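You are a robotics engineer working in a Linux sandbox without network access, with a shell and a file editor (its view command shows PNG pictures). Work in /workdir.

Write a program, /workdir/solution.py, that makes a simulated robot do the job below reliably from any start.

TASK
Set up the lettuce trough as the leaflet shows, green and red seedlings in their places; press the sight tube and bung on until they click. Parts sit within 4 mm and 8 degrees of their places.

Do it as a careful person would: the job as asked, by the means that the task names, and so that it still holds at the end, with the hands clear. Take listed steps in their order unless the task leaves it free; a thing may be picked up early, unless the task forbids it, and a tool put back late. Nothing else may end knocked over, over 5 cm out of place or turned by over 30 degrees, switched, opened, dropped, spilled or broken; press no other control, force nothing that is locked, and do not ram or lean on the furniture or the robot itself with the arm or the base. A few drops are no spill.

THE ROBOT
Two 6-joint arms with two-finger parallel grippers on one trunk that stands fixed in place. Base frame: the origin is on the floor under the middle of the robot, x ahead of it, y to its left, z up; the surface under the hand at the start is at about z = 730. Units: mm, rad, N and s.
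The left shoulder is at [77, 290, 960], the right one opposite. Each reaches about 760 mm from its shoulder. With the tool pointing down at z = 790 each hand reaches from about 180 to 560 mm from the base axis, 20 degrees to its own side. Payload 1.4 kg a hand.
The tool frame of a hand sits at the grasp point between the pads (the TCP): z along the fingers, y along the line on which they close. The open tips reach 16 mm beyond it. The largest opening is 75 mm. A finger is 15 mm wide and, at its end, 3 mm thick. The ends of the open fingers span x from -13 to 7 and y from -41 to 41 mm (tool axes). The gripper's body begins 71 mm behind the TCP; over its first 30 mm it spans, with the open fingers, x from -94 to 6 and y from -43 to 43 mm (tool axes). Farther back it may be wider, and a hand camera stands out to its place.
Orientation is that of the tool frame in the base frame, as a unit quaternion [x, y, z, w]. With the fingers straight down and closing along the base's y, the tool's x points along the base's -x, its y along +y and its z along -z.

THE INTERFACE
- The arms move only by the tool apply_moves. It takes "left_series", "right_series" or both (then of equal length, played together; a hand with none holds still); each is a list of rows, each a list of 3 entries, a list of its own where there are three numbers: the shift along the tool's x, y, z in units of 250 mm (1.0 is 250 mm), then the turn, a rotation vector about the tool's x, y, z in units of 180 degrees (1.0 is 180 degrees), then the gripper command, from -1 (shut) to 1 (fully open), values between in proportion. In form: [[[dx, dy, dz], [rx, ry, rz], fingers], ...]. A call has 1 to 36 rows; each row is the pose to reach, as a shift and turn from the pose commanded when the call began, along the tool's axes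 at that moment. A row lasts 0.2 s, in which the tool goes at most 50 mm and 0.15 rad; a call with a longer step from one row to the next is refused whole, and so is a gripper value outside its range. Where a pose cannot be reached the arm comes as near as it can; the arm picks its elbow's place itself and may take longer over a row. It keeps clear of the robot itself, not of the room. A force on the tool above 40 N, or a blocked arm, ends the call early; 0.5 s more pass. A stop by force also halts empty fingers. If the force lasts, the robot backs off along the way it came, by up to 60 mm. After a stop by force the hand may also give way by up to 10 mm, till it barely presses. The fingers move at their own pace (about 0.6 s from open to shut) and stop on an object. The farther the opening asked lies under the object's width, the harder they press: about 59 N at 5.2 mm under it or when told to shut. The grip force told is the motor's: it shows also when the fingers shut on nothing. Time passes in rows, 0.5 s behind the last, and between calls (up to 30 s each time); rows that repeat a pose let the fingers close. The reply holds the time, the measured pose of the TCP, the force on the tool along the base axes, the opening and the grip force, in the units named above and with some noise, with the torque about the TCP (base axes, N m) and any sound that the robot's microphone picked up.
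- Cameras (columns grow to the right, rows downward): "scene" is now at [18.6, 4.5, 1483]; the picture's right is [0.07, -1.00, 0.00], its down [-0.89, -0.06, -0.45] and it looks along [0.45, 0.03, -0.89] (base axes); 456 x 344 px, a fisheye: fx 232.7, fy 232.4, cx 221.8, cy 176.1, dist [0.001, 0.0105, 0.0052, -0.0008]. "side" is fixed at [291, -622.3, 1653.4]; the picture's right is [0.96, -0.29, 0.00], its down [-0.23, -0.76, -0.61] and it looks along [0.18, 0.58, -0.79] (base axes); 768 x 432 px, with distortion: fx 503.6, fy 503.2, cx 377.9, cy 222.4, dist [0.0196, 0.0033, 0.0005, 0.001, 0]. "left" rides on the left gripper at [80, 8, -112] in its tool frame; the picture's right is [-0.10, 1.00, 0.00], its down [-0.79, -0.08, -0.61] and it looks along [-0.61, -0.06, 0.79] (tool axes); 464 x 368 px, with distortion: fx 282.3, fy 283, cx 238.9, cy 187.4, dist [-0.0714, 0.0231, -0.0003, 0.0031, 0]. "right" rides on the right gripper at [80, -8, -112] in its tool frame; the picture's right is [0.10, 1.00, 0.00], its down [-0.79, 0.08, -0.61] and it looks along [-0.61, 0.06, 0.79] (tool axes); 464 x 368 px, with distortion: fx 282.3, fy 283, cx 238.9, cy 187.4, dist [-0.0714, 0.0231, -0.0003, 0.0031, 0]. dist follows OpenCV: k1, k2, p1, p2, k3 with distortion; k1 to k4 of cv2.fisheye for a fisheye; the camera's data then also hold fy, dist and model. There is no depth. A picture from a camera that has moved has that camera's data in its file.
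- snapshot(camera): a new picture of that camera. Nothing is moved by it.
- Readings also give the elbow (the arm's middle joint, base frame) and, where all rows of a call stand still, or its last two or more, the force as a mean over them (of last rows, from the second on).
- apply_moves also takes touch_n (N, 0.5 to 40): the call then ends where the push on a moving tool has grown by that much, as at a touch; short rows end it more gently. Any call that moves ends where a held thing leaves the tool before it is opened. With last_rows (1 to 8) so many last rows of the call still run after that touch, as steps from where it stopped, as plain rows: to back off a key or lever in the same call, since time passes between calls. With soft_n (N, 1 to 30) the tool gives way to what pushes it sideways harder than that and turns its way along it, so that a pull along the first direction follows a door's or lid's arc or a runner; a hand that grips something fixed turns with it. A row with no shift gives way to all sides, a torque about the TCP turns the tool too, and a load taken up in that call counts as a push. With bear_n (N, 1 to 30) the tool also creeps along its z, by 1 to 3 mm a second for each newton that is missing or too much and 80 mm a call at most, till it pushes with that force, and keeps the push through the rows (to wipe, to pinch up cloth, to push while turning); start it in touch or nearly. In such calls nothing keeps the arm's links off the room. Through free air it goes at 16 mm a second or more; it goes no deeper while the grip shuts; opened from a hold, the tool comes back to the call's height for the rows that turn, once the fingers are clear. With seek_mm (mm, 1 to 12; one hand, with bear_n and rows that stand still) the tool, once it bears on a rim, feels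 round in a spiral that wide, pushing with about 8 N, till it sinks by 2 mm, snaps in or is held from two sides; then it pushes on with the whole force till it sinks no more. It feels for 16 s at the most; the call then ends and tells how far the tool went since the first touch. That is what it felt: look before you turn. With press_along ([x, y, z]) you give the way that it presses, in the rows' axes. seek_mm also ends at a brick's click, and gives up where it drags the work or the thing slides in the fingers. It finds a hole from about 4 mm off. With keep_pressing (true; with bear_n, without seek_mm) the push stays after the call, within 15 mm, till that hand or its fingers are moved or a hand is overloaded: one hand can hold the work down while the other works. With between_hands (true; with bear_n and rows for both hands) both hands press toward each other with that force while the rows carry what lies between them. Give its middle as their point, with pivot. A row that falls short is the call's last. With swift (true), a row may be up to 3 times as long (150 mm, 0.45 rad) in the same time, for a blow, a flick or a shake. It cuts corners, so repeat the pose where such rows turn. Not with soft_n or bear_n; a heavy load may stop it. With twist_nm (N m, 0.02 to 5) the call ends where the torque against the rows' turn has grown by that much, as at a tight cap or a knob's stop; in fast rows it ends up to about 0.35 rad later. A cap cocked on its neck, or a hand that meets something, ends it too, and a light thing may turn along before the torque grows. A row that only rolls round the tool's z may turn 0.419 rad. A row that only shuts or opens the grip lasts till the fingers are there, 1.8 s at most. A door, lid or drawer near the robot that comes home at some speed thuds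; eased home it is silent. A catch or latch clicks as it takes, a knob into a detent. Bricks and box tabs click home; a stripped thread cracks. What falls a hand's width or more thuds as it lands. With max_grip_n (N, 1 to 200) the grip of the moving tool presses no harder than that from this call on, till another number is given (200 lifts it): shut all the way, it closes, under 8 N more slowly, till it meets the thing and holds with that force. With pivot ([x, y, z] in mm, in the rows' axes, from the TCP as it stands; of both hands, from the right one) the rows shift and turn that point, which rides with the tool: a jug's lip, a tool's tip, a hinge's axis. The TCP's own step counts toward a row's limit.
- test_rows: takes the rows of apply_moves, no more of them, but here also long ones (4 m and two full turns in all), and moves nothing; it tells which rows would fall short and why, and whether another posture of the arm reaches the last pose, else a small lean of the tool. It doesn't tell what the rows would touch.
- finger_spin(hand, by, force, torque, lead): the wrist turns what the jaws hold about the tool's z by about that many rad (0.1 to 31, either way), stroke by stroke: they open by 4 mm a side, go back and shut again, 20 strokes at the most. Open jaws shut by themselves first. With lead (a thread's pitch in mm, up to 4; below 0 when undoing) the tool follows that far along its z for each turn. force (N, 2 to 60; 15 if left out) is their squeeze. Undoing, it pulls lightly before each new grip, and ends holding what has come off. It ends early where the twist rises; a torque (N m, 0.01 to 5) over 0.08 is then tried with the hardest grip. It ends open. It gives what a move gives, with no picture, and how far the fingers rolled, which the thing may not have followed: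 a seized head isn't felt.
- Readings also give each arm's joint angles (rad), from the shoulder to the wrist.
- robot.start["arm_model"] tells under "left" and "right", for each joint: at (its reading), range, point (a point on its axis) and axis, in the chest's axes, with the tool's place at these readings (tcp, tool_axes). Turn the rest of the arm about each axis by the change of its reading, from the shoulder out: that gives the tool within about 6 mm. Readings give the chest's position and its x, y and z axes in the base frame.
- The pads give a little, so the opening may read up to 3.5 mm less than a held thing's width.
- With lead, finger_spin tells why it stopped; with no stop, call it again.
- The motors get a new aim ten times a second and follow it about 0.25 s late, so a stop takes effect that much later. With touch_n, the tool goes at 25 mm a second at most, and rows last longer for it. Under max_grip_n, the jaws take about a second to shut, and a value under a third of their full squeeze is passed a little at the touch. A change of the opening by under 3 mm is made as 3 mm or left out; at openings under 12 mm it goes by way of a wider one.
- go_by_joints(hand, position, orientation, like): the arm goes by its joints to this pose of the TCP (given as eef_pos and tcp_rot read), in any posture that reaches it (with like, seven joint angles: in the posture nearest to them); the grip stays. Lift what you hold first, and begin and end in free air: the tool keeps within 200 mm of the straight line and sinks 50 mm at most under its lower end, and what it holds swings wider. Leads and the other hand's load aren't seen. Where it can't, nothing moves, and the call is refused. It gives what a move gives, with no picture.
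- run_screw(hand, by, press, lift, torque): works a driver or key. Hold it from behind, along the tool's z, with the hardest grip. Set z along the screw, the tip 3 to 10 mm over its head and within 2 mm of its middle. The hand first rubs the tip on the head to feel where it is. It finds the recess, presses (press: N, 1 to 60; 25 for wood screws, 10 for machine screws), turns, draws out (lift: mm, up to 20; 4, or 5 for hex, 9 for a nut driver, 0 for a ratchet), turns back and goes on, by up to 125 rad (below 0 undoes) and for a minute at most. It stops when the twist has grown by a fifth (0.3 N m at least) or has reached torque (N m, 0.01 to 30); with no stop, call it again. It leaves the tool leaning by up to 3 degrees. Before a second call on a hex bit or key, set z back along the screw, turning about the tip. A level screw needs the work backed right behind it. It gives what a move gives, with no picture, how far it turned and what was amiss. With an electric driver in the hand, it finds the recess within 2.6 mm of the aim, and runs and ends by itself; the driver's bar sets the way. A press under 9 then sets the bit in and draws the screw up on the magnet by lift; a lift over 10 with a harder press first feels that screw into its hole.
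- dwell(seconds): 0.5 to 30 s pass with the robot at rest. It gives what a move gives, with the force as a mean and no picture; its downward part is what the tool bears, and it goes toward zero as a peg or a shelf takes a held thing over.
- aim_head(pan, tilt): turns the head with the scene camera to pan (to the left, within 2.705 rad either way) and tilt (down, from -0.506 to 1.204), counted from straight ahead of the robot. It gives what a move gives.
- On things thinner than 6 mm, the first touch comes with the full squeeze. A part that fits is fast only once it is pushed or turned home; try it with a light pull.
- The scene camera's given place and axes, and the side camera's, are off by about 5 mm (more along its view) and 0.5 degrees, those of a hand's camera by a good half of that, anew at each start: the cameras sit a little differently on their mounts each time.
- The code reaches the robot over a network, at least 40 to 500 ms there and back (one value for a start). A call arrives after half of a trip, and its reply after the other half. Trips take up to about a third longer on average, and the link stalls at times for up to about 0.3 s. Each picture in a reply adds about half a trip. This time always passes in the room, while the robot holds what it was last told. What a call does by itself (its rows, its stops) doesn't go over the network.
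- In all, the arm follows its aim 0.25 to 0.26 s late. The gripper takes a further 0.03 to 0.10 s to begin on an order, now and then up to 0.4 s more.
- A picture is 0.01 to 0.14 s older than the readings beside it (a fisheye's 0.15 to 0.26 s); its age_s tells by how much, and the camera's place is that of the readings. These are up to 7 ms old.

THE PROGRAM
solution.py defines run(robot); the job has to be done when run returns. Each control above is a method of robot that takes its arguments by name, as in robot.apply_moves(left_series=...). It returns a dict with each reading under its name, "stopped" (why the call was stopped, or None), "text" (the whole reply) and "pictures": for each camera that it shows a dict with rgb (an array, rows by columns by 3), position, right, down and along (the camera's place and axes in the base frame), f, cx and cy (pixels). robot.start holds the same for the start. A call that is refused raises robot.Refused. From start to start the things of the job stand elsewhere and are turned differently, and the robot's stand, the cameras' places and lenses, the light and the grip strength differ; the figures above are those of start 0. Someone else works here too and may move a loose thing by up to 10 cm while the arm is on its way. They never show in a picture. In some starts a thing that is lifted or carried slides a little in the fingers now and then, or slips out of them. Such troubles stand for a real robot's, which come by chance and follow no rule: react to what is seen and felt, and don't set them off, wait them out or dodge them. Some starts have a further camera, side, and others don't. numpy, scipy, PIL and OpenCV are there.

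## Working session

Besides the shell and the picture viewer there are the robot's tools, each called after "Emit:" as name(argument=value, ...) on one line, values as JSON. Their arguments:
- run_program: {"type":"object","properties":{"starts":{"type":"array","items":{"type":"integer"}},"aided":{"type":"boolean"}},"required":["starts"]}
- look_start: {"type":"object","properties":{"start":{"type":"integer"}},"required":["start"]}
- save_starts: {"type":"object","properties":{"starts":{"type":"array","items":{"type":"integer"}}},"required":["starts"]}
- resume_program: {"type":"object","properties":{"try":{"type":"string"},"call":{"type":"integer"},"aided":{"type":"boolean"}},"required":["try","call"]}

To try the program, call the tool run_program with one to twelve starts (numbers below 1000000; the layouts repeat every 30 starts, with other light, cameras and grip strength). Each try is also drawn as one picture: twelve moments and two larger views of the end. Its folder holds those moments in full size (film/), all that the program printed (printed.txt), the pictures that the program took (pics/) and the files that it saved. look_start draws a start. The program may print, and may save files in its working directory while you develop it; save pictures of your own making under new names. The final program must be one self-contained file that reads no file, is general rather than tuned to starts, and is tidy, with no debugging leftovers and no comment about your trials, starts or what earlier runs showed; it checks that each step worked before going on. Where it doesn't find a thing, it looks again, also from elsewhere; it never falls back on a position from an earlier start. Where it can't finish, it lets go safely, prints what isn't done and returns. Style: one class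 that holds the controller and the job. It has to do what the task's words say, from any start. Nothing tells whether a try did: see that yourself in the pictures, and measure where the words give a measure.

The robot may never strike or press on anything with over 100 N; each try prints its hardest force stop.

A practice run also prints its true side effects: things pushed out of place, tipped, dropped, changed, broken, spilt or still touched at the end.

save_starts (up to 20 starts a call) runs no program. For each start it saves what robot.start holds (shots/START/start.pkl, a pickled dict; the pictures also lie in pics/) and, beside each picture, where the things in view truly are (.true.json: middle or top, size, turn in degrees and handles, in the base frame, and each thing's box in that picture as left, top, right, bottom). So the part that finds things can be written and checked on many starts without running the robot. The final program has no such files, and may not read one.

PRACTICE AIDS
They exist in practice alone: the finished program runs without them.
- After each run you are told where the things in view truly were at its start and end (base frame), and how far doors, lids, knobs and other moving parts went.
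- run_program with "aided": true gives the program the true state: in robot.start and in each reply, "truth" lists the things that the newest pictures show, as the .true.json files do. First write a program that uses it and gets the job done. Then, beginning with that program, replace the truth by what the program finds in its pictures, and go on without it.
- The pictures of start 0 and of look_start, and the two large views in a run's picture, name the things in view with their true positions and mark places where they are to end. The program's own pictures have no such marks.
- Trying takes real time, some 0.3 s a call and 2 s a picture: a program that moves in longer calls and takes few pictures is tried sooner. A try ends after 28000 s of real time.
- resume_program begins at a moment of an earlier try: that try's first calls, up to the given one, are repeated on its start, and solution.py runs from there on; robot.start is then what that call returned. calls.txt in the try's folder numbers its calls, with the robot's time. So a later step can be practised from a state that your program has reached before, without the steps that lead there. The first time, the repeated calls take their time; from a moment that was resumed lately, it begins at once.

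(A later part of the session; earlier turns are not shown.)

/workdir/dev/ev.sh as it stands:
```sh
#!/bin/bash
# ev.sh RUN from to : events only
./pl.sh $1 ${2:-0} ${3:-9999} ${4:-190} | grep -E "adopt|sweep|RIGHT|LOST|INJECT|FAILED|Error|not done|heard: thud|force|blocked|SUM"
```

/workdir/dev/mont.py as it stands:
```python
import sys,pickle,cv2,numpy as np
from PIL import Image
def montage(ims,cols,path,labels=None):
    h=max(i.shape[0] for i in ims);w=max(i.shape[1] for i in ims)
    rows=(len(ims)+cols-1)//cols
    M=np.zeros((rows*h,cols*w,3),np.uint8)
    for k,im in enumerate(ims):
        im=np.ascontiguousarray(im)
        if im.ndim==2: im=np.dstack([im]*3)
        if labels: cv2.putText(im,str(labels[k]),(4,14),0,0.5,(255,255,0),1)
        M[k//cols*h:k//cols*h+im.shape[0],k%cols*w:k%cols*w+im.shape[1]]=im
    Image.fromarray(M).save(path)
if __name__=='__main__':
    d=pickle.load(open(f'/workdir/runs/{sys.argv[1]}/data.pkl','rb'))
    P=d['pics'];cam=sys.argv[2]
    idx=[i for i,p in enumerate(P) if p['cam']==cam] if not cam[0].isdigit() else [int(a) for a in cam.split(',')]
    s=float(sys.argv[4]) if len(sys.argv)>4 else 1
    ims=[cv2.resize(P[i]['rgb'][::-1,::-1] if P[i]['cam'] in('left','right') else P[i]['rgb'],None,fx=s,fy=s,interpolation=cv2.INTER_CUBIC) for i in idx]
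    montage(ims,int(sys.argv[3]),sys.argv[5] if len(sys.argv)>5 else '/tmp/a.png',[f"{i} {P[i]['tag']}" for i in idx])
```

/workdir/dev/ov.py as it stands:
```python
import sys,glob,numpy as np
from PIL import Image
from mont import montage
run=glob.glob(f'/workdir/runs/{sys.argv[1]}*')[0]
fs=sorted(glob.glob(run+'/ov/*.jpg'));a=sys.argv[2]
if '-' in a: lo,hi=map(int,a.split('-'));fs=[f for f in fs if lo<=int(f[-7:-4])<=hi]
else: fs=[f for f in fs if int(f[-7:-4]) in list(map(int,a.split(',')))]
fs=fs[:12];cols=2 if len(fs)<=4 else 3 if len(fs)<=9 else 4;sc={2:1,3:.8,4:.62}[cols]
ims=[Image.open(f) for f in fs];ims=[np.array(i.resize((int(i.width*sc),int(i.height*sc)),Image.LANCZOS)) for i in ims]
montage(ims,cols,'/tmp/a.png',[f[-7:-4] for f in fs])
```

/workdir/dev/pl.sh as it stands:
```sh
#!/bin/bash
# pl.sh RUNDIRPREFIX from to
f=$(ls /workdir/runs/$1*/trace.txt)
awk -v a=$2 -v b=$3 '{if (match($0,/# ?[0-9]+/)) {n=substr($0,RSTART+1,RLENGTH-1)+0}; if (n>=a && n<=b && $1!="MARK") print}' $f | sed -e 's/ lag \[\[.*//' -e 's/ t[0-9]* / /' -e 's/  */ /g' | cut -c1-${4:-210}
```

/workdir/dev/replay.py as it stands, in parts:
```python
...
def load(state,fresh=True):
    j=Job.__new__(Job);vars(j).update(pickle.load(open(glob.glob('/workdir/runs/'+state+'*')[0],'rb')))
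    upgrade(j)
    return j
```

```bash
cd /workdir/dev; ./ev.sh 047_start20 | head -30; echo; ./pl.sh 047_start20 20 60 | head -70
```

```text
#6 adopt mat [580.8 25.1 737.7] lean 0 head -0 True ev 207 0.82 votes 0.00 0.00 
#6 adopt trough [493.1 24.9 736.1] lean 0 head 1 True ev 115 0.94 votes 0.00 0.00 
#6 adopt lid [672.7 24.8 736.6] lean 0 head 0 True ev 109 0.99 votes 0.00 0.00 TRUE tilt 0 err [10.7 -5.2 -1.9]
#6 adopt seedling [ 476.4 -364.4 736.5] lean 0 head -0 True ev 10 1.00 votes 0.60 0.00 TRUE tilt 0 err [11.4 -9.4 -2. ]
#6 adopt seedling [ 476.5 -288.5 736.3] lean 0 head -0 True ev 10 1.00 votes 0.01 0.60 TRUE tilt 0 err [11.5 -8.5 -2.2]
#6 adopt seedling [ 478. -213.4 736.2] lean 0 head -0 True ev 10 1.00 votes 0.75 0.00 TRUE tilt 0 err [13. -8.4 -2.3]
#6 adopt seedling [ 558.3 -288.8 736.3] lean 0 head -0 True ev 10 1.00 votes 0.00 0.62 TRUE tilt 0 err [13.3 -8.8 -2.2]
#6 adopt seedling [ 559.1 -213.2 736.2] lean 0 head -0 True ev 10 1.00 votes 0.77 0.00 TRUE tilt 0 err [14.1 -8.2 -2.3]
#6 adopt seedling [ 558.7 -365. 736.2] lean 0 head -0 True ev 10 1.00 votes 0.00 0.55 TRUE tilt 0 err [ 13.7 -10. -2.3]
#6 adopt cup [478.5 412. 735.9] lean 0 head -0 True ev 15 1.00 votes 0.00 0.00 TRUE tilt 0 err [13.5 -3. -3.1]
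#6 adopt cup [479.1 336.3 735.7] lean 0 head -0 True ev 17 1.00 votes 0.00 0.00 TRUE tilt 0 err [14.1 -3.7 -3.3]
#6 adopt cup [560.3 337.1 735.7] lean 0 head -0 True ev 17 1.00 votes 0.00 0.00 TRUE tilt 0 err [15.3 -2.9 -3.3]
#6 adopt cup [560.4 412.9 735.6] lean 0 head -0 True ev 16 1.00 votes 0.00 0.00 TRUE tilt 0 err [15.4 -2.1 -3.4]
#6 adopt cup [560.7 261.7 735.5] lean 0 head -0 True ev 18 1.00 votes 0.00 0.00 TRUE tilt 0 err [15.7 -3.3 -3.5]
#6 adopt cup [479.9 261.8 735.5] lean 0 head -0 True ev 19 1.00 votes 0.00 0.00 TRUE tilt 0 err [14.9 -3.2 -3.5]
#6 adopt bung [660.5 296. 735.5] lean 0 head -0 True ev 9 1.00 votes 0.00 0.00 
#6 adopt tube [ 653. -285. 735.5] lean 0 head -0 False
#6 adopt tube [ 659. -285. 735.5] lean 0 head -0 False
#8 sweep float 6232 102.4s 0.61(659,-211 h0 p0) 0.60(645,-211 h0 p89) 0.59(745,-126 h90 p89) 0.52(597,-129 h75 p89) 0.50(642,-211 h0 p67)
#10 sweep float 12 0.1s 0.45(659,-211 h0 p0) 0.36(659,-211 h0 p0) 0.15(617,-125 h180 p67) 0.11(601,-133 h75 p89) 0.09(671,-211 h180 p44)
#10 adopt float [ 658.4 -211.4 736.2] lean 0 head -0 True ev 38 0.97 votes 0.00 0.00 TRUE tilt 0 err [13.4 -6.4 -2.8]
#12 sweep tube 245 1.1s 0.82(715,-298 h150 p89) 0.82(720,-290 h165 p89) 0.81(657,-287 h0 p0) 0.77(645,-290 h14 p89) 0.73(690,-279 h-165 p44)
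#14 sweep tube 42 0.2s 0.67(657,-286 h0 p0) 0.59(690,-295 h165 p44) 0.57(657,-286 h0 p0) 0.54(688,-302 h150 p44) 0.35(690,-288 h180 p44)
#14 adopt tube [ 657.9 -286.7 737. ] lean 0 head -0 True ev 19 0.89 votes 0.00 0.00 TRUE tilt 0 err [12.9 -6.7 -2.5]
 # 22 TEXT ['heard: thud']
#22 INJECT float row 5 [ 647.9 -206.1 833.1]
#24 ==== END 0 FAILED
#26 sweep float 6901 74.5s 0.76(657,-211 h0 p0) 0.76(659,-211 h0 p0) 0.68(644,-207 h-14 p89) 0.65(644,-207 h-14 p89) 0.59(641,-207 h-14 p67)
#28 sweep float 20 0.1s 0.54(658,-210 h0 p0) 0.54(658,-210 h0 p0) 0.08(645,-1 h-165 p67) 0.07(645,-206 h-14 p89) 0.07(645,-206 h-14 p89)
#28 adopt float [ 657.7 -210.2 736.2] lean 0 head -0 True ev 37 0.97 votes 0.00 0.00 TRUE tilt 0 err [13.7 -6.2 -2.8]

#20 slide right off [-1.9 0.4 -7.5] F [1.5, -0.6, 0.0] w 5.0
#21 look right jump [0. 0.4 0.7] 0.1 floa55:0.95 | float true [ 155. -235. 67.] tilt 0 err [-1.4 0.3 1.5] lean 1.6
 # 22 TEXT ['heard: thud']
#22 INJECT float row 5 [ 647.9 -206.1 833.1]
#23 travel right [526.6 -96.6 847.2] off [ 67.2 -147.5 67.2] w 0.0
#24 look right jump [ 0.1 -0. -2.2] 0.3 floa56:0.04 | float true [ 156. -234. 44.] tilt 0 err [-6.6 5.4 98.9] lean 1.9
#24 misfit float [ 117.9 -110.8 94.9] lean 1.9 
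#24 ==== END 0 FAILED
#25 travel right [ 568.5 -177.7 889.6] off [-1.5 -1.4 -0.6] w 74.9
#26 look right jump [-0.4 -0.2 1. ] 0.3 trou31:0.65 fing64:0.98 fing68:1.00 
#26 sweep float 6901 74.5s 0.76(657,-211 h0 p0) 0.76(659,-211 h0 p0) 0.68(644,-207 h-14 p89) 0.65(644,-207 h-14 p89) 0.59(641,-207 h-14 p67)
#27 travel right [ 577.5 -243.4 889.5] off [ 0.7 0.8 -2.7] w 74.9
#28 look right jump [ 0.1 1.1 -0.3] 0.2 fing64:0.97 fing68:0.97 
#28 sweep float 20 0.1s 0.54(658,-210 h0 p0) 0.54(658,-210 h0 p0) 0.08(645,-1 h-165 p67) 0.07(645,-206 h-14 p89) 0.07(645,-206 h-14 p89)
#28 adopt float [ 657.7 -210.2 736.2] lean 0 head -0 True ev 37 0.97 votes 0.00 0.00 TRUE tilt 0 err [13.7 -6.2 -2.8]
#28 ==== STEP 0 float None [ 30. -118. 4.]
#28 PLAN float [ 657.7 -210.2 736.2] yaw 9 tilt 38 room 67 real 287
#29 travel right [ 653.2 -210.9 858.7] off [-0.9 -0.9 -5.2] w 29.8
#30 look right jump [ 0.1 -0.6 0.8] 0.1 | float true [ 156. -234. 44.] tilt 0 err [ 0.3 -0.3 0. ] lean 0.0
#31 settle right off [-0.3 -0.3 -1. ] ang 0.3
#32 look right jump [0.7 0.3 0.6] 0.1 | float true [ 156. -234. 44.] tilt 0 err [ 0. -0.4 0. ] lean 0.0
#33 fingers (0, 40) w 5.0 f 34.0
#34 slide right off [-0.9 0. -4.8] F [-0.4, 0.0, 0.0] w 5.0
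#35 look right jump [-0. 0.6 0. ] 0.1 floa58:0.91 | float true [ 155. -234. 69.] tilt 0 err [-1.1 -0.8 1.2] lean 1.6
#36 travel right [527.6 -95.9 846.4] off [-3.2 0.4 -2.5] w 5.0
#37 look right jump [-0. -0.9 -0.5] 0.2 floa49:0.98 | float true [ 26. -120. 73.] tilt 1 err [0.3 0.1 0.7] lean 0.6
#37 misfit float [-4.2 -1.9 25.7] lean 0.6 
#38 settle right off [-0.7 -1.4 -2.1] ang 0.4
#39 look right jump [0.4 0.3 0.4] 0.1 floa42:1.00 | float true [ 30. -120. 63.] tilt 1 err [0.3 0.3 0.8] lean 0.4
#39 misfit float [ 0. -1.9 15.8] lean 0.4 
#40 slide right off [-1.4 -0.3 0.7] F [0.0, -0.3, 2.0] w 5.0
#41 look right jump [0.6 0.8 0.3] 0.2 floa32:1.00 | float true [ 29. -119. 48.] tilt 1 err [0.4 0.3 0.8] lean 0.4
#41 misfit float [-0.8 -0.9 0.8] lean 0.4 
#42 fingers (19, 40) w 18.9 f 0.1
#43 slide right off [-0.2 -0.6 -0.6] F [-0.8, -0.6, -1.0] w 18.9
#44 look right jump [-0. 0.4 0.2] 0.2 | float true [ 29. -119. 48.] tilt 0 err [ 1. 0.7 -0.1] lean 0.2
#44 misfit float [ 0.1 -0.2 -0.1] lean 0.2 
#44 ==== END 0 OK
#44 ==== STEP 1 lid None [ 0. 0. 61.5]
#44 PLAN lid [675.6 24.2 738. ] yaw -0 tilt 50 room 12 real 320
#45 travel right [ 435.1 -148.3 906.4] off [0.5 0.9 2.5] w 75.0
#46 travel left [668. 24.2 829.2] off [ 3.1 -1.9 10.3] w 75.0
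#47 look right jump [-0.3 -0. 1.9] 0.2 cup4:0.75 fing55:0.89 fing68:0.91 | lid true [174. 0. 16.] tilt 0 err [ 0.9 -0.2 0.5] lean 0.0
#48 look left jump [ 16. -33.3 -9.1] 7.2 fing67:0.97 fing63:1.00 | lid true [174. 0. 16.] tilt 0 err [ 0.9 -0.2 0.5] lean 0.0
#49 settle left off [-5.5 3.6 -9.9] ang 1.6
#50 look right jump [-0. 0.3 0.4] 0.1 cup4:0.75 fing55:0.87 fing68:0.91 | lid true [174. 0. 16.] tilt 0 err [ 0.8 -0.1 0.5] lean 0.0
#51 look left jump [ 0.8 -1.4 2.7] 1.0 lid119:0.76 fing67:0.99 fing63:0.98 trou38:0.79 | lid true [174. 0. 16.] tilt 0 err [ 2.6 -0.6 0.5] lean 0.0
#52 slide left off [-1.1 -0.4 2.5] F [1.0, -1.2, 0.5] w 75.0
#53 look right jump [-0.2 0.3 0.1] 0.1 cup4:0.75 fing55:0.73 fing68:0.90 | lid true [174. 0. 16.] tilt 0 err [ 0.7 -0.1 0.5] lean 0.0
#54 look left jump [0.9 0.3 1. ] 0.1 | lid true [174. 0. 16.] tilt 0 err [ 0.7 -0.1 0.5] lean 0.0
#55 fingers (0, 200) w 0.0 f 43.7
#56 fingers (75.0,) w 75.0 f 0.1
#56 ==== END 1 FAILED
#57 travel left [260. 450. 980.4] off [ 0.1 -0.6 3.1] w 75.0
#58 travel right [ 260. -450. 980.4] off [-0.9 0.9 1.5] w 75.0
#60 look scene jump [1.3 1.2 0.6] 0.1 trou105:0.71 tube7:0.43 
#60 adopt lid [675.8 24.7 740. ] lean 0 head -0 True ev 102 0.99 votes 0.00 0.00 TRUE tilt 0 err [13.8 -5.3 1.5]
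#60 ==== STEP 1 lid None [ 0. 0. 61.5]
#60 PLAN lid [675.8 24.7 740. ] yaw -0 tilt 50 room 12 real 349
```

```bash
cd /workdir/dev; ./ev.sh 047_start24 | head -30; echo; ./pl.sh 047_start24 24 62 | head -70
```

```text
#6 adopt mat [567.9 48.7 736. ] lean 0 head 0 True ev 207 0.80 votes 0.00 0.00 
#6 adopt trough [481.8 46.7 735.2] lean 0 head 1 True ev 115 0.92 votes 0.00 0.00 
#6 adopt lid [657.4 49.3 736. ] lean 0 head 0 True ev 104 0.99 votes 0.00 0.00 TRUE tilt 0 err [ 2.4 9.3 -2.5]
#6 adopt seedling [ 544.4 -187.9 735.9] lean 0 head -0 True ev 11 1.00 votes 0.61 0.00 TRUE tilt 0 err [ 5.4 7.1 -2.6]
#6 adopt seedling [ 462.8 -264. 736. ] lean 0 head -0 True ev 10 1.00 votes 0.00 0.55 TRUE tilt 0 err [ 3.8 6. -2.5]
#6 adopt seedling [ 541.9 -262.9 736.1] lean 0 head -0 True ev 10 1.00 votes 0.00 0.48 TRUE tilt 0 err [ 2.9 7.1 -2.4]
#6 adopt seedling [ 460.6 -187.8 736.1] lean 0 head -0 True ev 10 1.00 votes 0.58 0.00 TRUE tilt 0 err [ 1.6 7.2 -2.4]
#6 adopt seedling [ 460.5 -337.8 736.2] lean 0 head -0 True ev 10 1.00 votes 0.64 0.00 TRUE tilt 0 err [ 1.5 7.2 -2.3]
#6 adopt seedling [ 540.5 -337.2 736.2] lean 0 head -0 True ev 10 1.00 votes 0.00 0.43 TRUE tilt 0 err [ 1.5 7.8 -2.3]
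#6 adopt cup [459.1 435.8 736.2] lean 0 head -0 True ev 15 1.00 votes 0.00 0.00 TRUE tilt 0 err [ 1.1 10.8 -2.8]
#6 adopt cup [458.8 359.7 736.1] lean 0 head -0 True ev 16 0.88 votes 0.00 0.00 TRUE tilt 0 err [ 0.8 9.7 -2.9]
#6 adopt cup [539.9 437.5 736.1] lean 0 head -0 True ev 15 0.93 votes 0.00 0.00 TRUE tilt 0 err [ 1.9 12.5 -2.9]
#6 adopt cup [541.4 361.6 736.1] lean 0 head -0 True ev 16 0.88 votes 0.00 0.00 TRUE tilt 0 err [ 3.4 11.6 -2.9]
#6 adopt cup [460.6 285.8 736.1] lean 0 head -0 True ev 19 1.00 votes 0.00 0.00 TRUE tilt 0 err [ 2.6 10.8 -2.9]
#6 adopt cup [541.3 285.4 736.1] lean 0 head -0 True ev 18 1.00 votes 0.00 0.00 TRUE tilt 0 err [ 3.3 10.4 -2.9]
#6 adopt bung [640.5 321.8 736.2] lean 0 head -0 True ev 9 1.00 votes 0.00 0.00 
#6 adopt float [ 642.9 -183.8 736.1] lean 0 head -0 True ev 16 0.81 votes 0.00 0.00 TRUE tilt 0 err [ 3.9 11.2 -2.9]
#8 sweep tube 1249 20.4s 0.85(639,-261 h0 p0) 0.84(639,-261 h0 p0) 0.78(622,-256 h-14 p67) 0.76(629,-257 h-14 p89) 0.73(622,-256 h-14 p67)
#10 sweep tube 71 0.8s 0.69(639,-261 h0 p0) 0.68(639,-261 h0 p0) 0.33(624,-255 h-14 p26) 0.31(618,-258 h0 p44) 0.30(624,-252 h-30 p26)
#10 adopt tube [ 639.6 -260.6 737.1] lean 0 head -0 True ev 18 0.94 votes 0.00 0.00 TRUE tilt 0 err [ 0.6 9.4 -2.4]
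#177 ==== END 1 FAILED
#325 ==== END 1 FAILED
#476 ==== END 1 FAILED
#492 look right jump [-0.2 0.1 0.1] 0.1 lid60:0.30 trou109:0.66 cup4:0.50 fing53:0.87 fing65:0.72 LOST lid 
#493 ==== END 1 FAILED
#501 ==== END 1 FAILED no plan
#513 ==== END 1 FAILED no plan
#525 ==== END 1 FAILED no plan
not done: lid, cup, cup, cup, cup, cup, cup, red seedling, green seedling, green seedling, red seedling, red seedling, green seedling, bung, tube
SUM lid 516.8/44 float1 516.1/0 cup6 339.9/0 red3 812.0/0 green3 862.6/0 tube1 755.8/0

#24 fingers (19, 40) w 18.9 f 0.1
#25 slide right off [-1.4 -0.3 -1.6] F [0.0, -0.7, -0.2] w 18.9
#26 look right jump [-0.1 -0.2 -0.2] 0.3 | float true [ 31. -118. 48.] tilt 0 err [-0.7 0.1 0.3] lean 0.2
#26 misfit float [0.3 0.3 0.3] lean 0.2 
#26 ==== END 0 OK
#26 ==== STEP 1 lid None [ 0. 0. 61.5]
#26 PLAN lid [657. 50.1 739.2] yaw 0 tilt 44 room 15 real 105
#27 travel right [ 415.5 -123.7 907.3] off [2.2 1.2 1.8] w 74.8
#28 travel left [650.9 50.1 831.2] off [-0.7 -0.6 2.8] w 75.0
#29 look right jump [-0.1 0.4 0.2] 0.2 trou113:0.67 cup4:0.50 fing53:0.77 fing67:0.66 lid80:0.61 | lid true [181. 53. 16.] tilt 0 err [ -0.4 -53. 0.5] lean 0.0
#30 look left jump [ -4.1 -48.3 0.7] 3.9 fing67:0.84 fing65:1.00 | lid true [181. 53. 16.] tilt 0 err [ -0.1 -52.7 0.5] lean 0.0
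#31 settle left off [0.9 2. 1.4] ang 0.3
#32 look right jump [-0. 0. -0.2] 0.1 trou111:0.65 lid80:0.55 cup4:0.50 fing53:0.72 fing67:0.75 | lid true [181. 53. 16.] tilt 0 err [ -0.1 -52.2 0.5] lean 0.0
#33 look left jump [-1.4 -0.3 -0.3] 0.1 fing67:0.76 fing65:0.94 | lid true [181. 53. 16.] tilt 0 err [ 0.1 -52.2 0.5] lean 0.0
#34 settle left off [-0.6 0.2 0.4] ang 0.2
#35 look right jump [ 0. 0. -0.1] 0.1 trou111:0.69 lid80:0.57 cup4:0.50 fing53:0.72 fing67:0.72 | lid true [181. 53. 16.] tilt 0 err [ -0. -52.1 0.5] lean 0.0
#36 look left jump [ 0.3 -1. -0.3] 0.1 fing67:0.81 fing65:0.88 | lid true [181. 53. 16.] tilt 0 err [ 0.1 -52.1 0.5] lean 0.0
#37 slide left off [-0.8 -0.3 0. ] F [-2.4, 1.9, -1.1] w 75.0
#38 look right jump [-0.1 0. -0.1] 0.1 lid42:0.47 trou111:0.68 cup4:0.50 fing53:0.81 fing67:0.82 | lid true [181. 53. 16.] tilt 0 err [ 0.1 -52.1 0.5] lean 0.0
#39 look left jump [ 1.1 -0.3 -0.1] 0.1 | lid true [181. 53. 16.] tilt 0 err [ 0.1 -52.1 0.5] lean 0.0
#40 fingers (0, 200) w 69.5 f 55.7
#41 slide left off [-2.5 0.7 -4.6] F [3.6, -1.5, -2.4] w 69.5
#42 look right jump [ 0.1 -0.2 0.1] 0.1 lid57:0.28 trou109:0.61 cup4:0.50 fing53:0.75 fing67:0.84 | lid true [178. 53. 40.] tilt 1 err [ 0.5 -51.3 1.8] lean 0.3
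#43 look left jump [-0.2 0. -2.2] 0.3 lid40:0.90 | lid true [178. 53. 40.] tilt 1 err [ 0.2 -50.9 -0.8] lean 0.8
#44 travel left [475.5 49.5 869.5] off [-1. -1. -1.6] w 69.5
#45 look right jump [ 0. -0.2 -0.1] 0.1 lid153:0.44 trou84:0.58 cup9:0.67 fing36:0.97 fing67:0.64 | lid true [ 1. 40. 117.] tilt 0 err [ -1.7 -41. -1.3] lean 0.1
#46 look left jump [ 1.5 -0.1 0.4] 0.1 trou21:0.05 floa10:0.10 lid183:0.96 | lid true [ 1. 40. 117.] tilt 0 err [ -0.3 -41.3 -1. ] lean 0.2
#46 misfit lid [ 0.7 -1.4 38. ] lean 0.2 yaw 0.2
#47 slide left off [ 1.9 -1.2 4.7] F [1.5, -0.5, 0.3] w 69.5
#48 look right jump [-0.1 -0.2 0.2] 0.1 lid196:0.36 trou75:0.53 fing35:0.71 fing67:0.63 | lid true [ 3. 40. 84.] tilt 1 err [ -1. -41.1 -1.3] lean 0.5
#49 look left jump [ 1. 0. -0.1] 0.0 floa5:0.00 lid175:0.98 | lid true [ 3. 40. 84.] tilt 1 err [ -0.1 -41.1 -1.4] lean 0.4
#49 misfit lid [ 3. -1. 4.6] lean 0.4 yaw -0.4
#50 rubbed
#51 look right jump [ 0.1 -0.1 0. ] 0.1 trou75:0.52 lid197:0.42 cup4:0.50 fing33:0.70 fing67:0.61 | lid true [ 0. 45. 82.] tilt 1 err [ -1. -42. -0.9] lean 1.4
#52 look left jump [ 0.9 0. -0.4] 0.1 floa7:0.00 lid175:0.98 | lid true [ 0. 45. 82.] tilt 1 err [ -0.1 -41.9 -1.2] lean 1.3
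#52 misfit lid [-0.2 3.5 2.8] lean 1.3 yaw -0.3
#53 settle left off [1.8 0.3 1. ] ang 0.5
#54 look right jump [ 0.2 -0.3 -0.1] 0.1 lid153:0.44 trou84:0.57 cup9:0.67 fing37:0.95 fing67:0.64 | lid true [ 3. 41. 115.] tilt 0 err [ -1.2 -40.7 -1.9] lean 0.3
#55 look left jump [ 0.9 0. -0. ] 0.0 lid183:0.97 | lid true [ 3. 41. 115.] tilt 0 err [ -0.2 -40.6 -1.9] lean 0.3
#55 misfit lid [ 2.8 0.4 35.1] lean 0.3 yaw 0.5
#56 settle left off [ 2.4 -1.2 1.7] ang 0.5
#57 look right jump [ 0. -0.3 -0.1] 0.1 lid149:0.45 trou84:0.56 cup8:0.62 fing37:0.97 fing67:0.67 | lid true [ 4. 41. 115.] tilt 1 err [ -1.5 -42.3 -1.3] lean 0.5
#58 look left jump [ 0.7 0. -0. ] 0.0 trou9:0.11 floa4:0.25 lid183:0.96 | lid true [ 4. 41. 115.] tilt 1 err [ -0.8 -42.2 -1.3] lean 0.5
#58 misfit lid [ 3.3 -1.3 35.7] lean 0.5 yaw 0.3
#59 settle left off [ 0.8 -0.2 1.2] ang 0.5
#60 look right jump [ 0. -0.3 -0.1] 0.1 lid154:0.43 trou84:0.52 cup9:0.67 fing36:0.97 fing67:0.66 | lid true [ 3. 42. 115.] tilt 1 err [ -2.1 -42.3 -1.7] lean 0.4
#61 look left jump [ 1.3 0.1 -0.1] 0.1 trou21:0.10 floa10:0.10 lid183:0.97 | lid true [ 3. 42. 115.] tilt 1 err [ -0.8 -42.3 -1.8] lean 0.4
#61 misfit lid [ 2.3 -0.3 35.2] lean 0.4 yaw 0.2
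#62 slide left off [ 2.1 -0.4 5. ] F [-0.3, -0.2, -0.6] w 69.5
```

```bash
cd /workdir/dev; python3 ov.py 047_start20 48,51,53,54; ./pl.sh 047_start20 60 85 | cut -c1-170
```

```text
#60 look scene jump [1.3 1.2 0.6] 0.1 trou105:0.71 tube7:0.43 
#60 adopt lid [675.8 24.7 740. ] lean 0 head -0 True ev 102 0.99 votes 0.00 0.00 TRUE tilt 0 err [13.8 -5.3 1.5]
#60 ==== STEP 1 lid None [ 0. 0. 61.5]
#60 PLAN lid [675.8 24.7 740. ] yaw -0 tilt 50 room 12 real 349
#61 travel right [ 434.7 -147.5 908.4] off [-0.1 -1.7 -2.1] w 75.0
#62 travel left [668.2 24.7 831.3] off [-1.7 0.7 -2.2] w 75.0
#63 look right jump [-0.1 0.5 0.2] 0.1 cup4:0.75 cup4:0.75 fing55:0.84 fing68:0.91 | lid true [174. 0. 16.] tilt 0 err [0.9 0.6 0.5] lean 0.0
#64 look left jump [ 1.1 -1.2 0.6] 0.5 lid126:0.73 fing67:0.99 fing63:0.97 | lid true [174. 0. 16.] tilt 0 err [0.8 0.6 0.5] lean 0.0
#65 settle left off [ 0.1 0.2 -1.3] ang 0.3
#66 look right jump [0.1 0.5 0.2] 0.1 cup4:0.75 cup4:0.75 fing54:0.83 fing68:0.93 | lid true [174. 0. 16.] tilt 0 err [0.8 0.6 0.5] lean 0.0
#67 look left jump [ 0.3 -0.3 1.2] 0.1 lid129:0.75 fing67:0.99 fing63:0.97 | lid true [174. 0. 16.] tilt 0 err [0.8 0.6 0.5] lean 0.0
#68 slide left off [-0.3 -1.4 0.6] F [1.3, -0.2, 0.3] w 75.0
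#69 look right jump [0.1 0.4 0.1] 0.1 cup4:0.75 cup4:0.75 fing54:0.70 fing68:0.93 | lid true [174. 0. 16.] tilt 0 err [0.8 0.6 0.5] lean 0.0
#70 look left jump [0.8 0.4 1. ] 0.1 | lid true [174. 0. 16.] tilt 0 err [0.8 0.6 0.5] lean 0.0
#71 fingers (0, 200) w 0.0 f 43.3
#72 fingers (75.0,) w 75.0 f 0.1
#72 ==== END 1 FAILED
#73 travel left [260. 450. 980.1] off [-0.9 -0.4 2.9] w 75.0
#74 travel right [ 260. -450. 980.1] off [-2.2 1.8 2.2] w 75.0
#76 look scene jump [0.4 0. 0.3] 0.0 trou105:0.73 tube7:0.43 
#76 adopt lid [676.2 24.7 740. ] lean 0 head -0 True ev 102 0.97 votes 0.00 0.00 TRUE tilt 0 err [14.2 -5.3 1.5]
#76 ==== STEP 1 lid None [ 0. 0. 61.5]
#76 PLAN lid [676.2 24.7 740. ] yaw -0 tilt 50 room 12 real 380
#77 travel right [ 434.9 -147.3 908.4] off [-1.9 -0.3 -2.1] w 75.0
#78 travel left [668.5 24.7 831.2] off [-0.9 1.2 0.4] w 75.0
#79 look right jump [-0.1 0.1 0.3] 0.1 cup4:0.75 fing55:0.87 fing68:0.97 | lid true [174. 0. 16.] tilt 0 err [1. 0.6 0.5] lean 0.0
#80 look left jump [ 0.9 -1.5 0.1] 0.3 lid129:0.74 fing67:0.97 fing63:0.98 | lid true [174. 0. 16.] tilt 0 err [0.8 0.6 0.5] lean 0.0
#81 slide left off [-0.6 -1.4 -0.4] F [-0.1, 0.5, 0.1] w 75.0
#82 look right jump [ 0.1 0.8 -0. ] 0.1 cup4:0.75 cup4:0.75 fing55:0.71 fing68:0.97 | lid true [174. 0. 16.] tilt 0 err [0.9 0.6 0.5] lean 0.0
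#83 look left jump [0.7 0.2 1.3] 0.0 | lid true [174. 0. 16.] tilt 0 err [0.9 0.6 0.5] lean 0.0
#84 fingers (0, 200) w 0.0 f 40.6
#85 fingers (75.0,) w 75.0 f 0.1
#85 ==== END 1 FAILED
```

View /tmp/a.png

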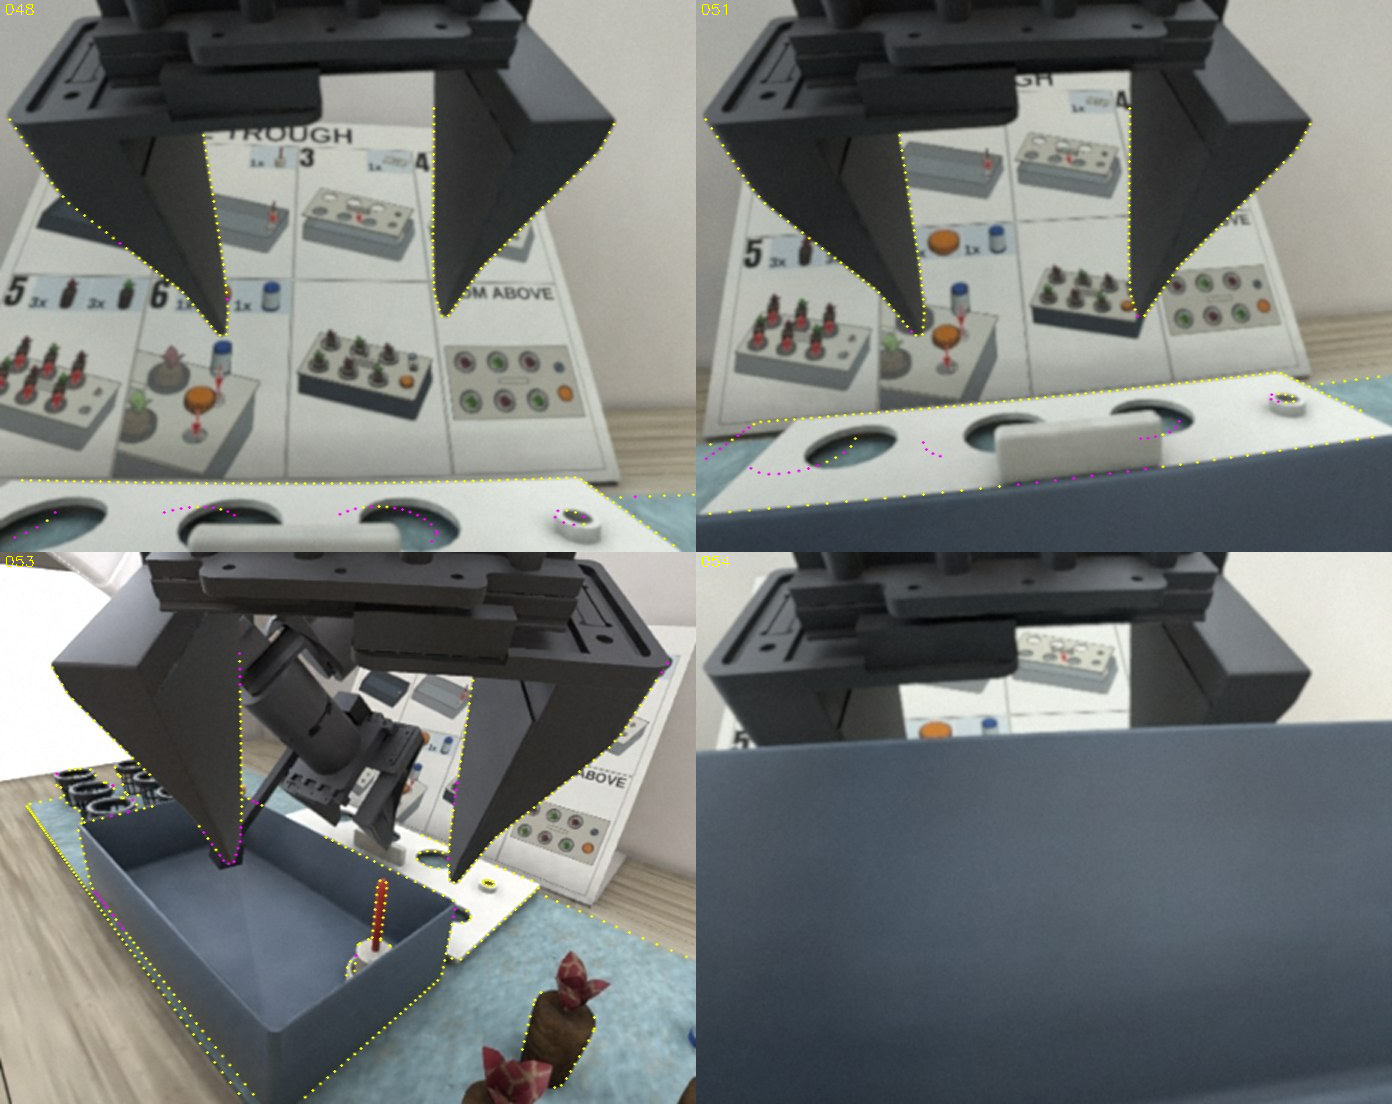

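```bash
cd /workdir/dev; cat replay.py; cat > /tmp/mv.py <<'E'
import pickle,glob,numpy as np,os
for d in sorted(glob.glob('/workdir/runs/0[34]*')):
    f=d+'/log.pkl'
    if not os.path.exists(f) or os.path.getsize(f)<2e7: continue
    L=pickle.load(open(f,'rb'));last={}
    T0=L['start'].get('truth')
    if not T0: continue
    out=[];seen=set()
    home={}
    for i,(n,kw,r) in enumerate([(0,0,L['start'])]+L['log']):
        T=r.get('truth')
        if not T: continue
        for t in T:
            if t['centre'][2]>790 or t['tilt']>3: continue
            k=t['name'];c=np.array(t['centre'])
            if i==0: home.setdefault(k,[]).append(c);continue
            if k in home and min(np.linalg.norm((c-h)[:2]) for h in home[k])>8 and min(abs(c[2]-h[2]) for h in home[k])<1.5:
                home[k].append(c);out.append((i,k,c.tolist(),t['yaw']))
    print(d[-11:],len(L['log']),out[:4])
E
timeout 500 python3 /tmp/mv.py
```

```text
import glob,pickle,sys
from wrap import *
class Replay:
    class Refused(Exception): pass
    def __init__(s,n):
        s.dir=glob.glob(f'/workdir/runs/{n}*')[0];d=pickle.load(open(s.dir+'/log.pkl','rb'));s.start=d['start'];s.log=d['log'];s.k=0
    def __getattr__(s,name):
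        def g(**kw):
            n,k,r=s.log[s.k];s.k+=1
            assert n==name,(n,name,s.k);return r
        return g

def load(state,fresh=True):
    j=Job.__new__(Job);vars(j).update(pickle.load(open(glob.glob('/workdir/runs/'+state+'*')[0],'rb')))
    upgrade(j)
    return j
/040_start1 306 []
040_start12 300 []
040_start13 330 []
/040_start2 350 []
/040_start3 314 []
/040_start5 335 [(100, 'net cup', [590.0, 233.0, 761.0], -90.0)]
/040_start6 344 []
/040_start9 306 []
041_start10 300 []
041_start11 369 []
041_start12 305 [(33, 'trough lid', [664.0, 15.0, 755.0], -90.0)]
041_start14 285 []
041_start15 412 [(104, 'net cup', [470.0, 290.0, 761.0], -93.0), (129, 'net cup', [473.0, 417.0, 761.0], -89.0)]
041_start16 329 []
041_start17 328 []
041_start18 351 []
/041_start4 282 []
/041_start7 292 [(118, 'net cup', [504.0, 270.0, 761.0], -90.0)]
/041_start8 287 []
/041_start9 292 [(65, 'net cup', [475.0, 221.0, 761.0], -90.0)]
/042_start1 101 [(72, 'level float', [606.0, -209.0, 783.0], -91.0), (97, 'green lettuce seedling', [550.0, -278.0, 777.0], 10.0)]
/042_start2 126 [(15, 'net cup', [504.0, 238.0, 761.0], -85.0), (101, 'net cup', [469.0, 277.0, 761.0], -88.0)]
/042_start3 101 [(39, 'net cup', [442.0, 320.0, 761.0], -93.0), (72, 'level float', [637.0, -209.0, 783.0], -91.0), (84, 'net cup', [570.0, 261.0, 761.0], -90.0)]
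/042_start5 103 [(15, 'net cup', [489.0, 217.0, 761.0], -87.0), (47, 'net cup', [458.0, 343.0, 761.0], -91.0), (72, 'level float', [628.0, -204.0, 783.0], -90.0)]
/042_start6 101 [(35, 'sight tube', [629.0, -274.0, 762.0], -90.0), (60, 'green lettuce seedling', [549.0, -352.0, 777.0], 110.0)]
/042_start7 103 [(36, 'sight tube', [637.0, -281.0, 762.0], -92.0), (47, 'net cup', [569.0, 263.0, 761.0], -88.0), (86, 'net cup', [475.0, 340.0, 761.0], -90.0), (99, 'red lettuce seedling', [556.0, -203.0, 778.0], 162.0)]
044_start11 180 [(7, 'green lettuce seedling', [527.0, -276.0, 778.0], 9.0)]
045_start11 205 [(64, 'green lettuce seedling', [525.0, -276.0, 778.0], 8.0)]
046_start11 160 [(9, 'green lettuce seedling', [526.0, -276.0, 778.0], 6.0), (93, 'green lettuce seedling', [478.0, -284.0, 778.0], -103.0)]
047_start20 211 []
047_start21 389 [(78, 'net cup', [468.0, 357.0, 761.0], -96.0), (304, 'green lettuce seedling', [443.0, -275.0, 778.0], 50.0)]
047_start22 317 []
047_start23 417 [(165, 'net cup', [496.0, 376.0, 761.0], -87.0), (352, 'green lettuce seedling', [463.0, -290.0, 778.0], -13.0)]
047_start24 526 [(28, 'trough lid', [662.0, 93.0, 755.0], -89.0), (324, 'trough lid', [669.0, 88.0, 755.0], -90.0)]
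```

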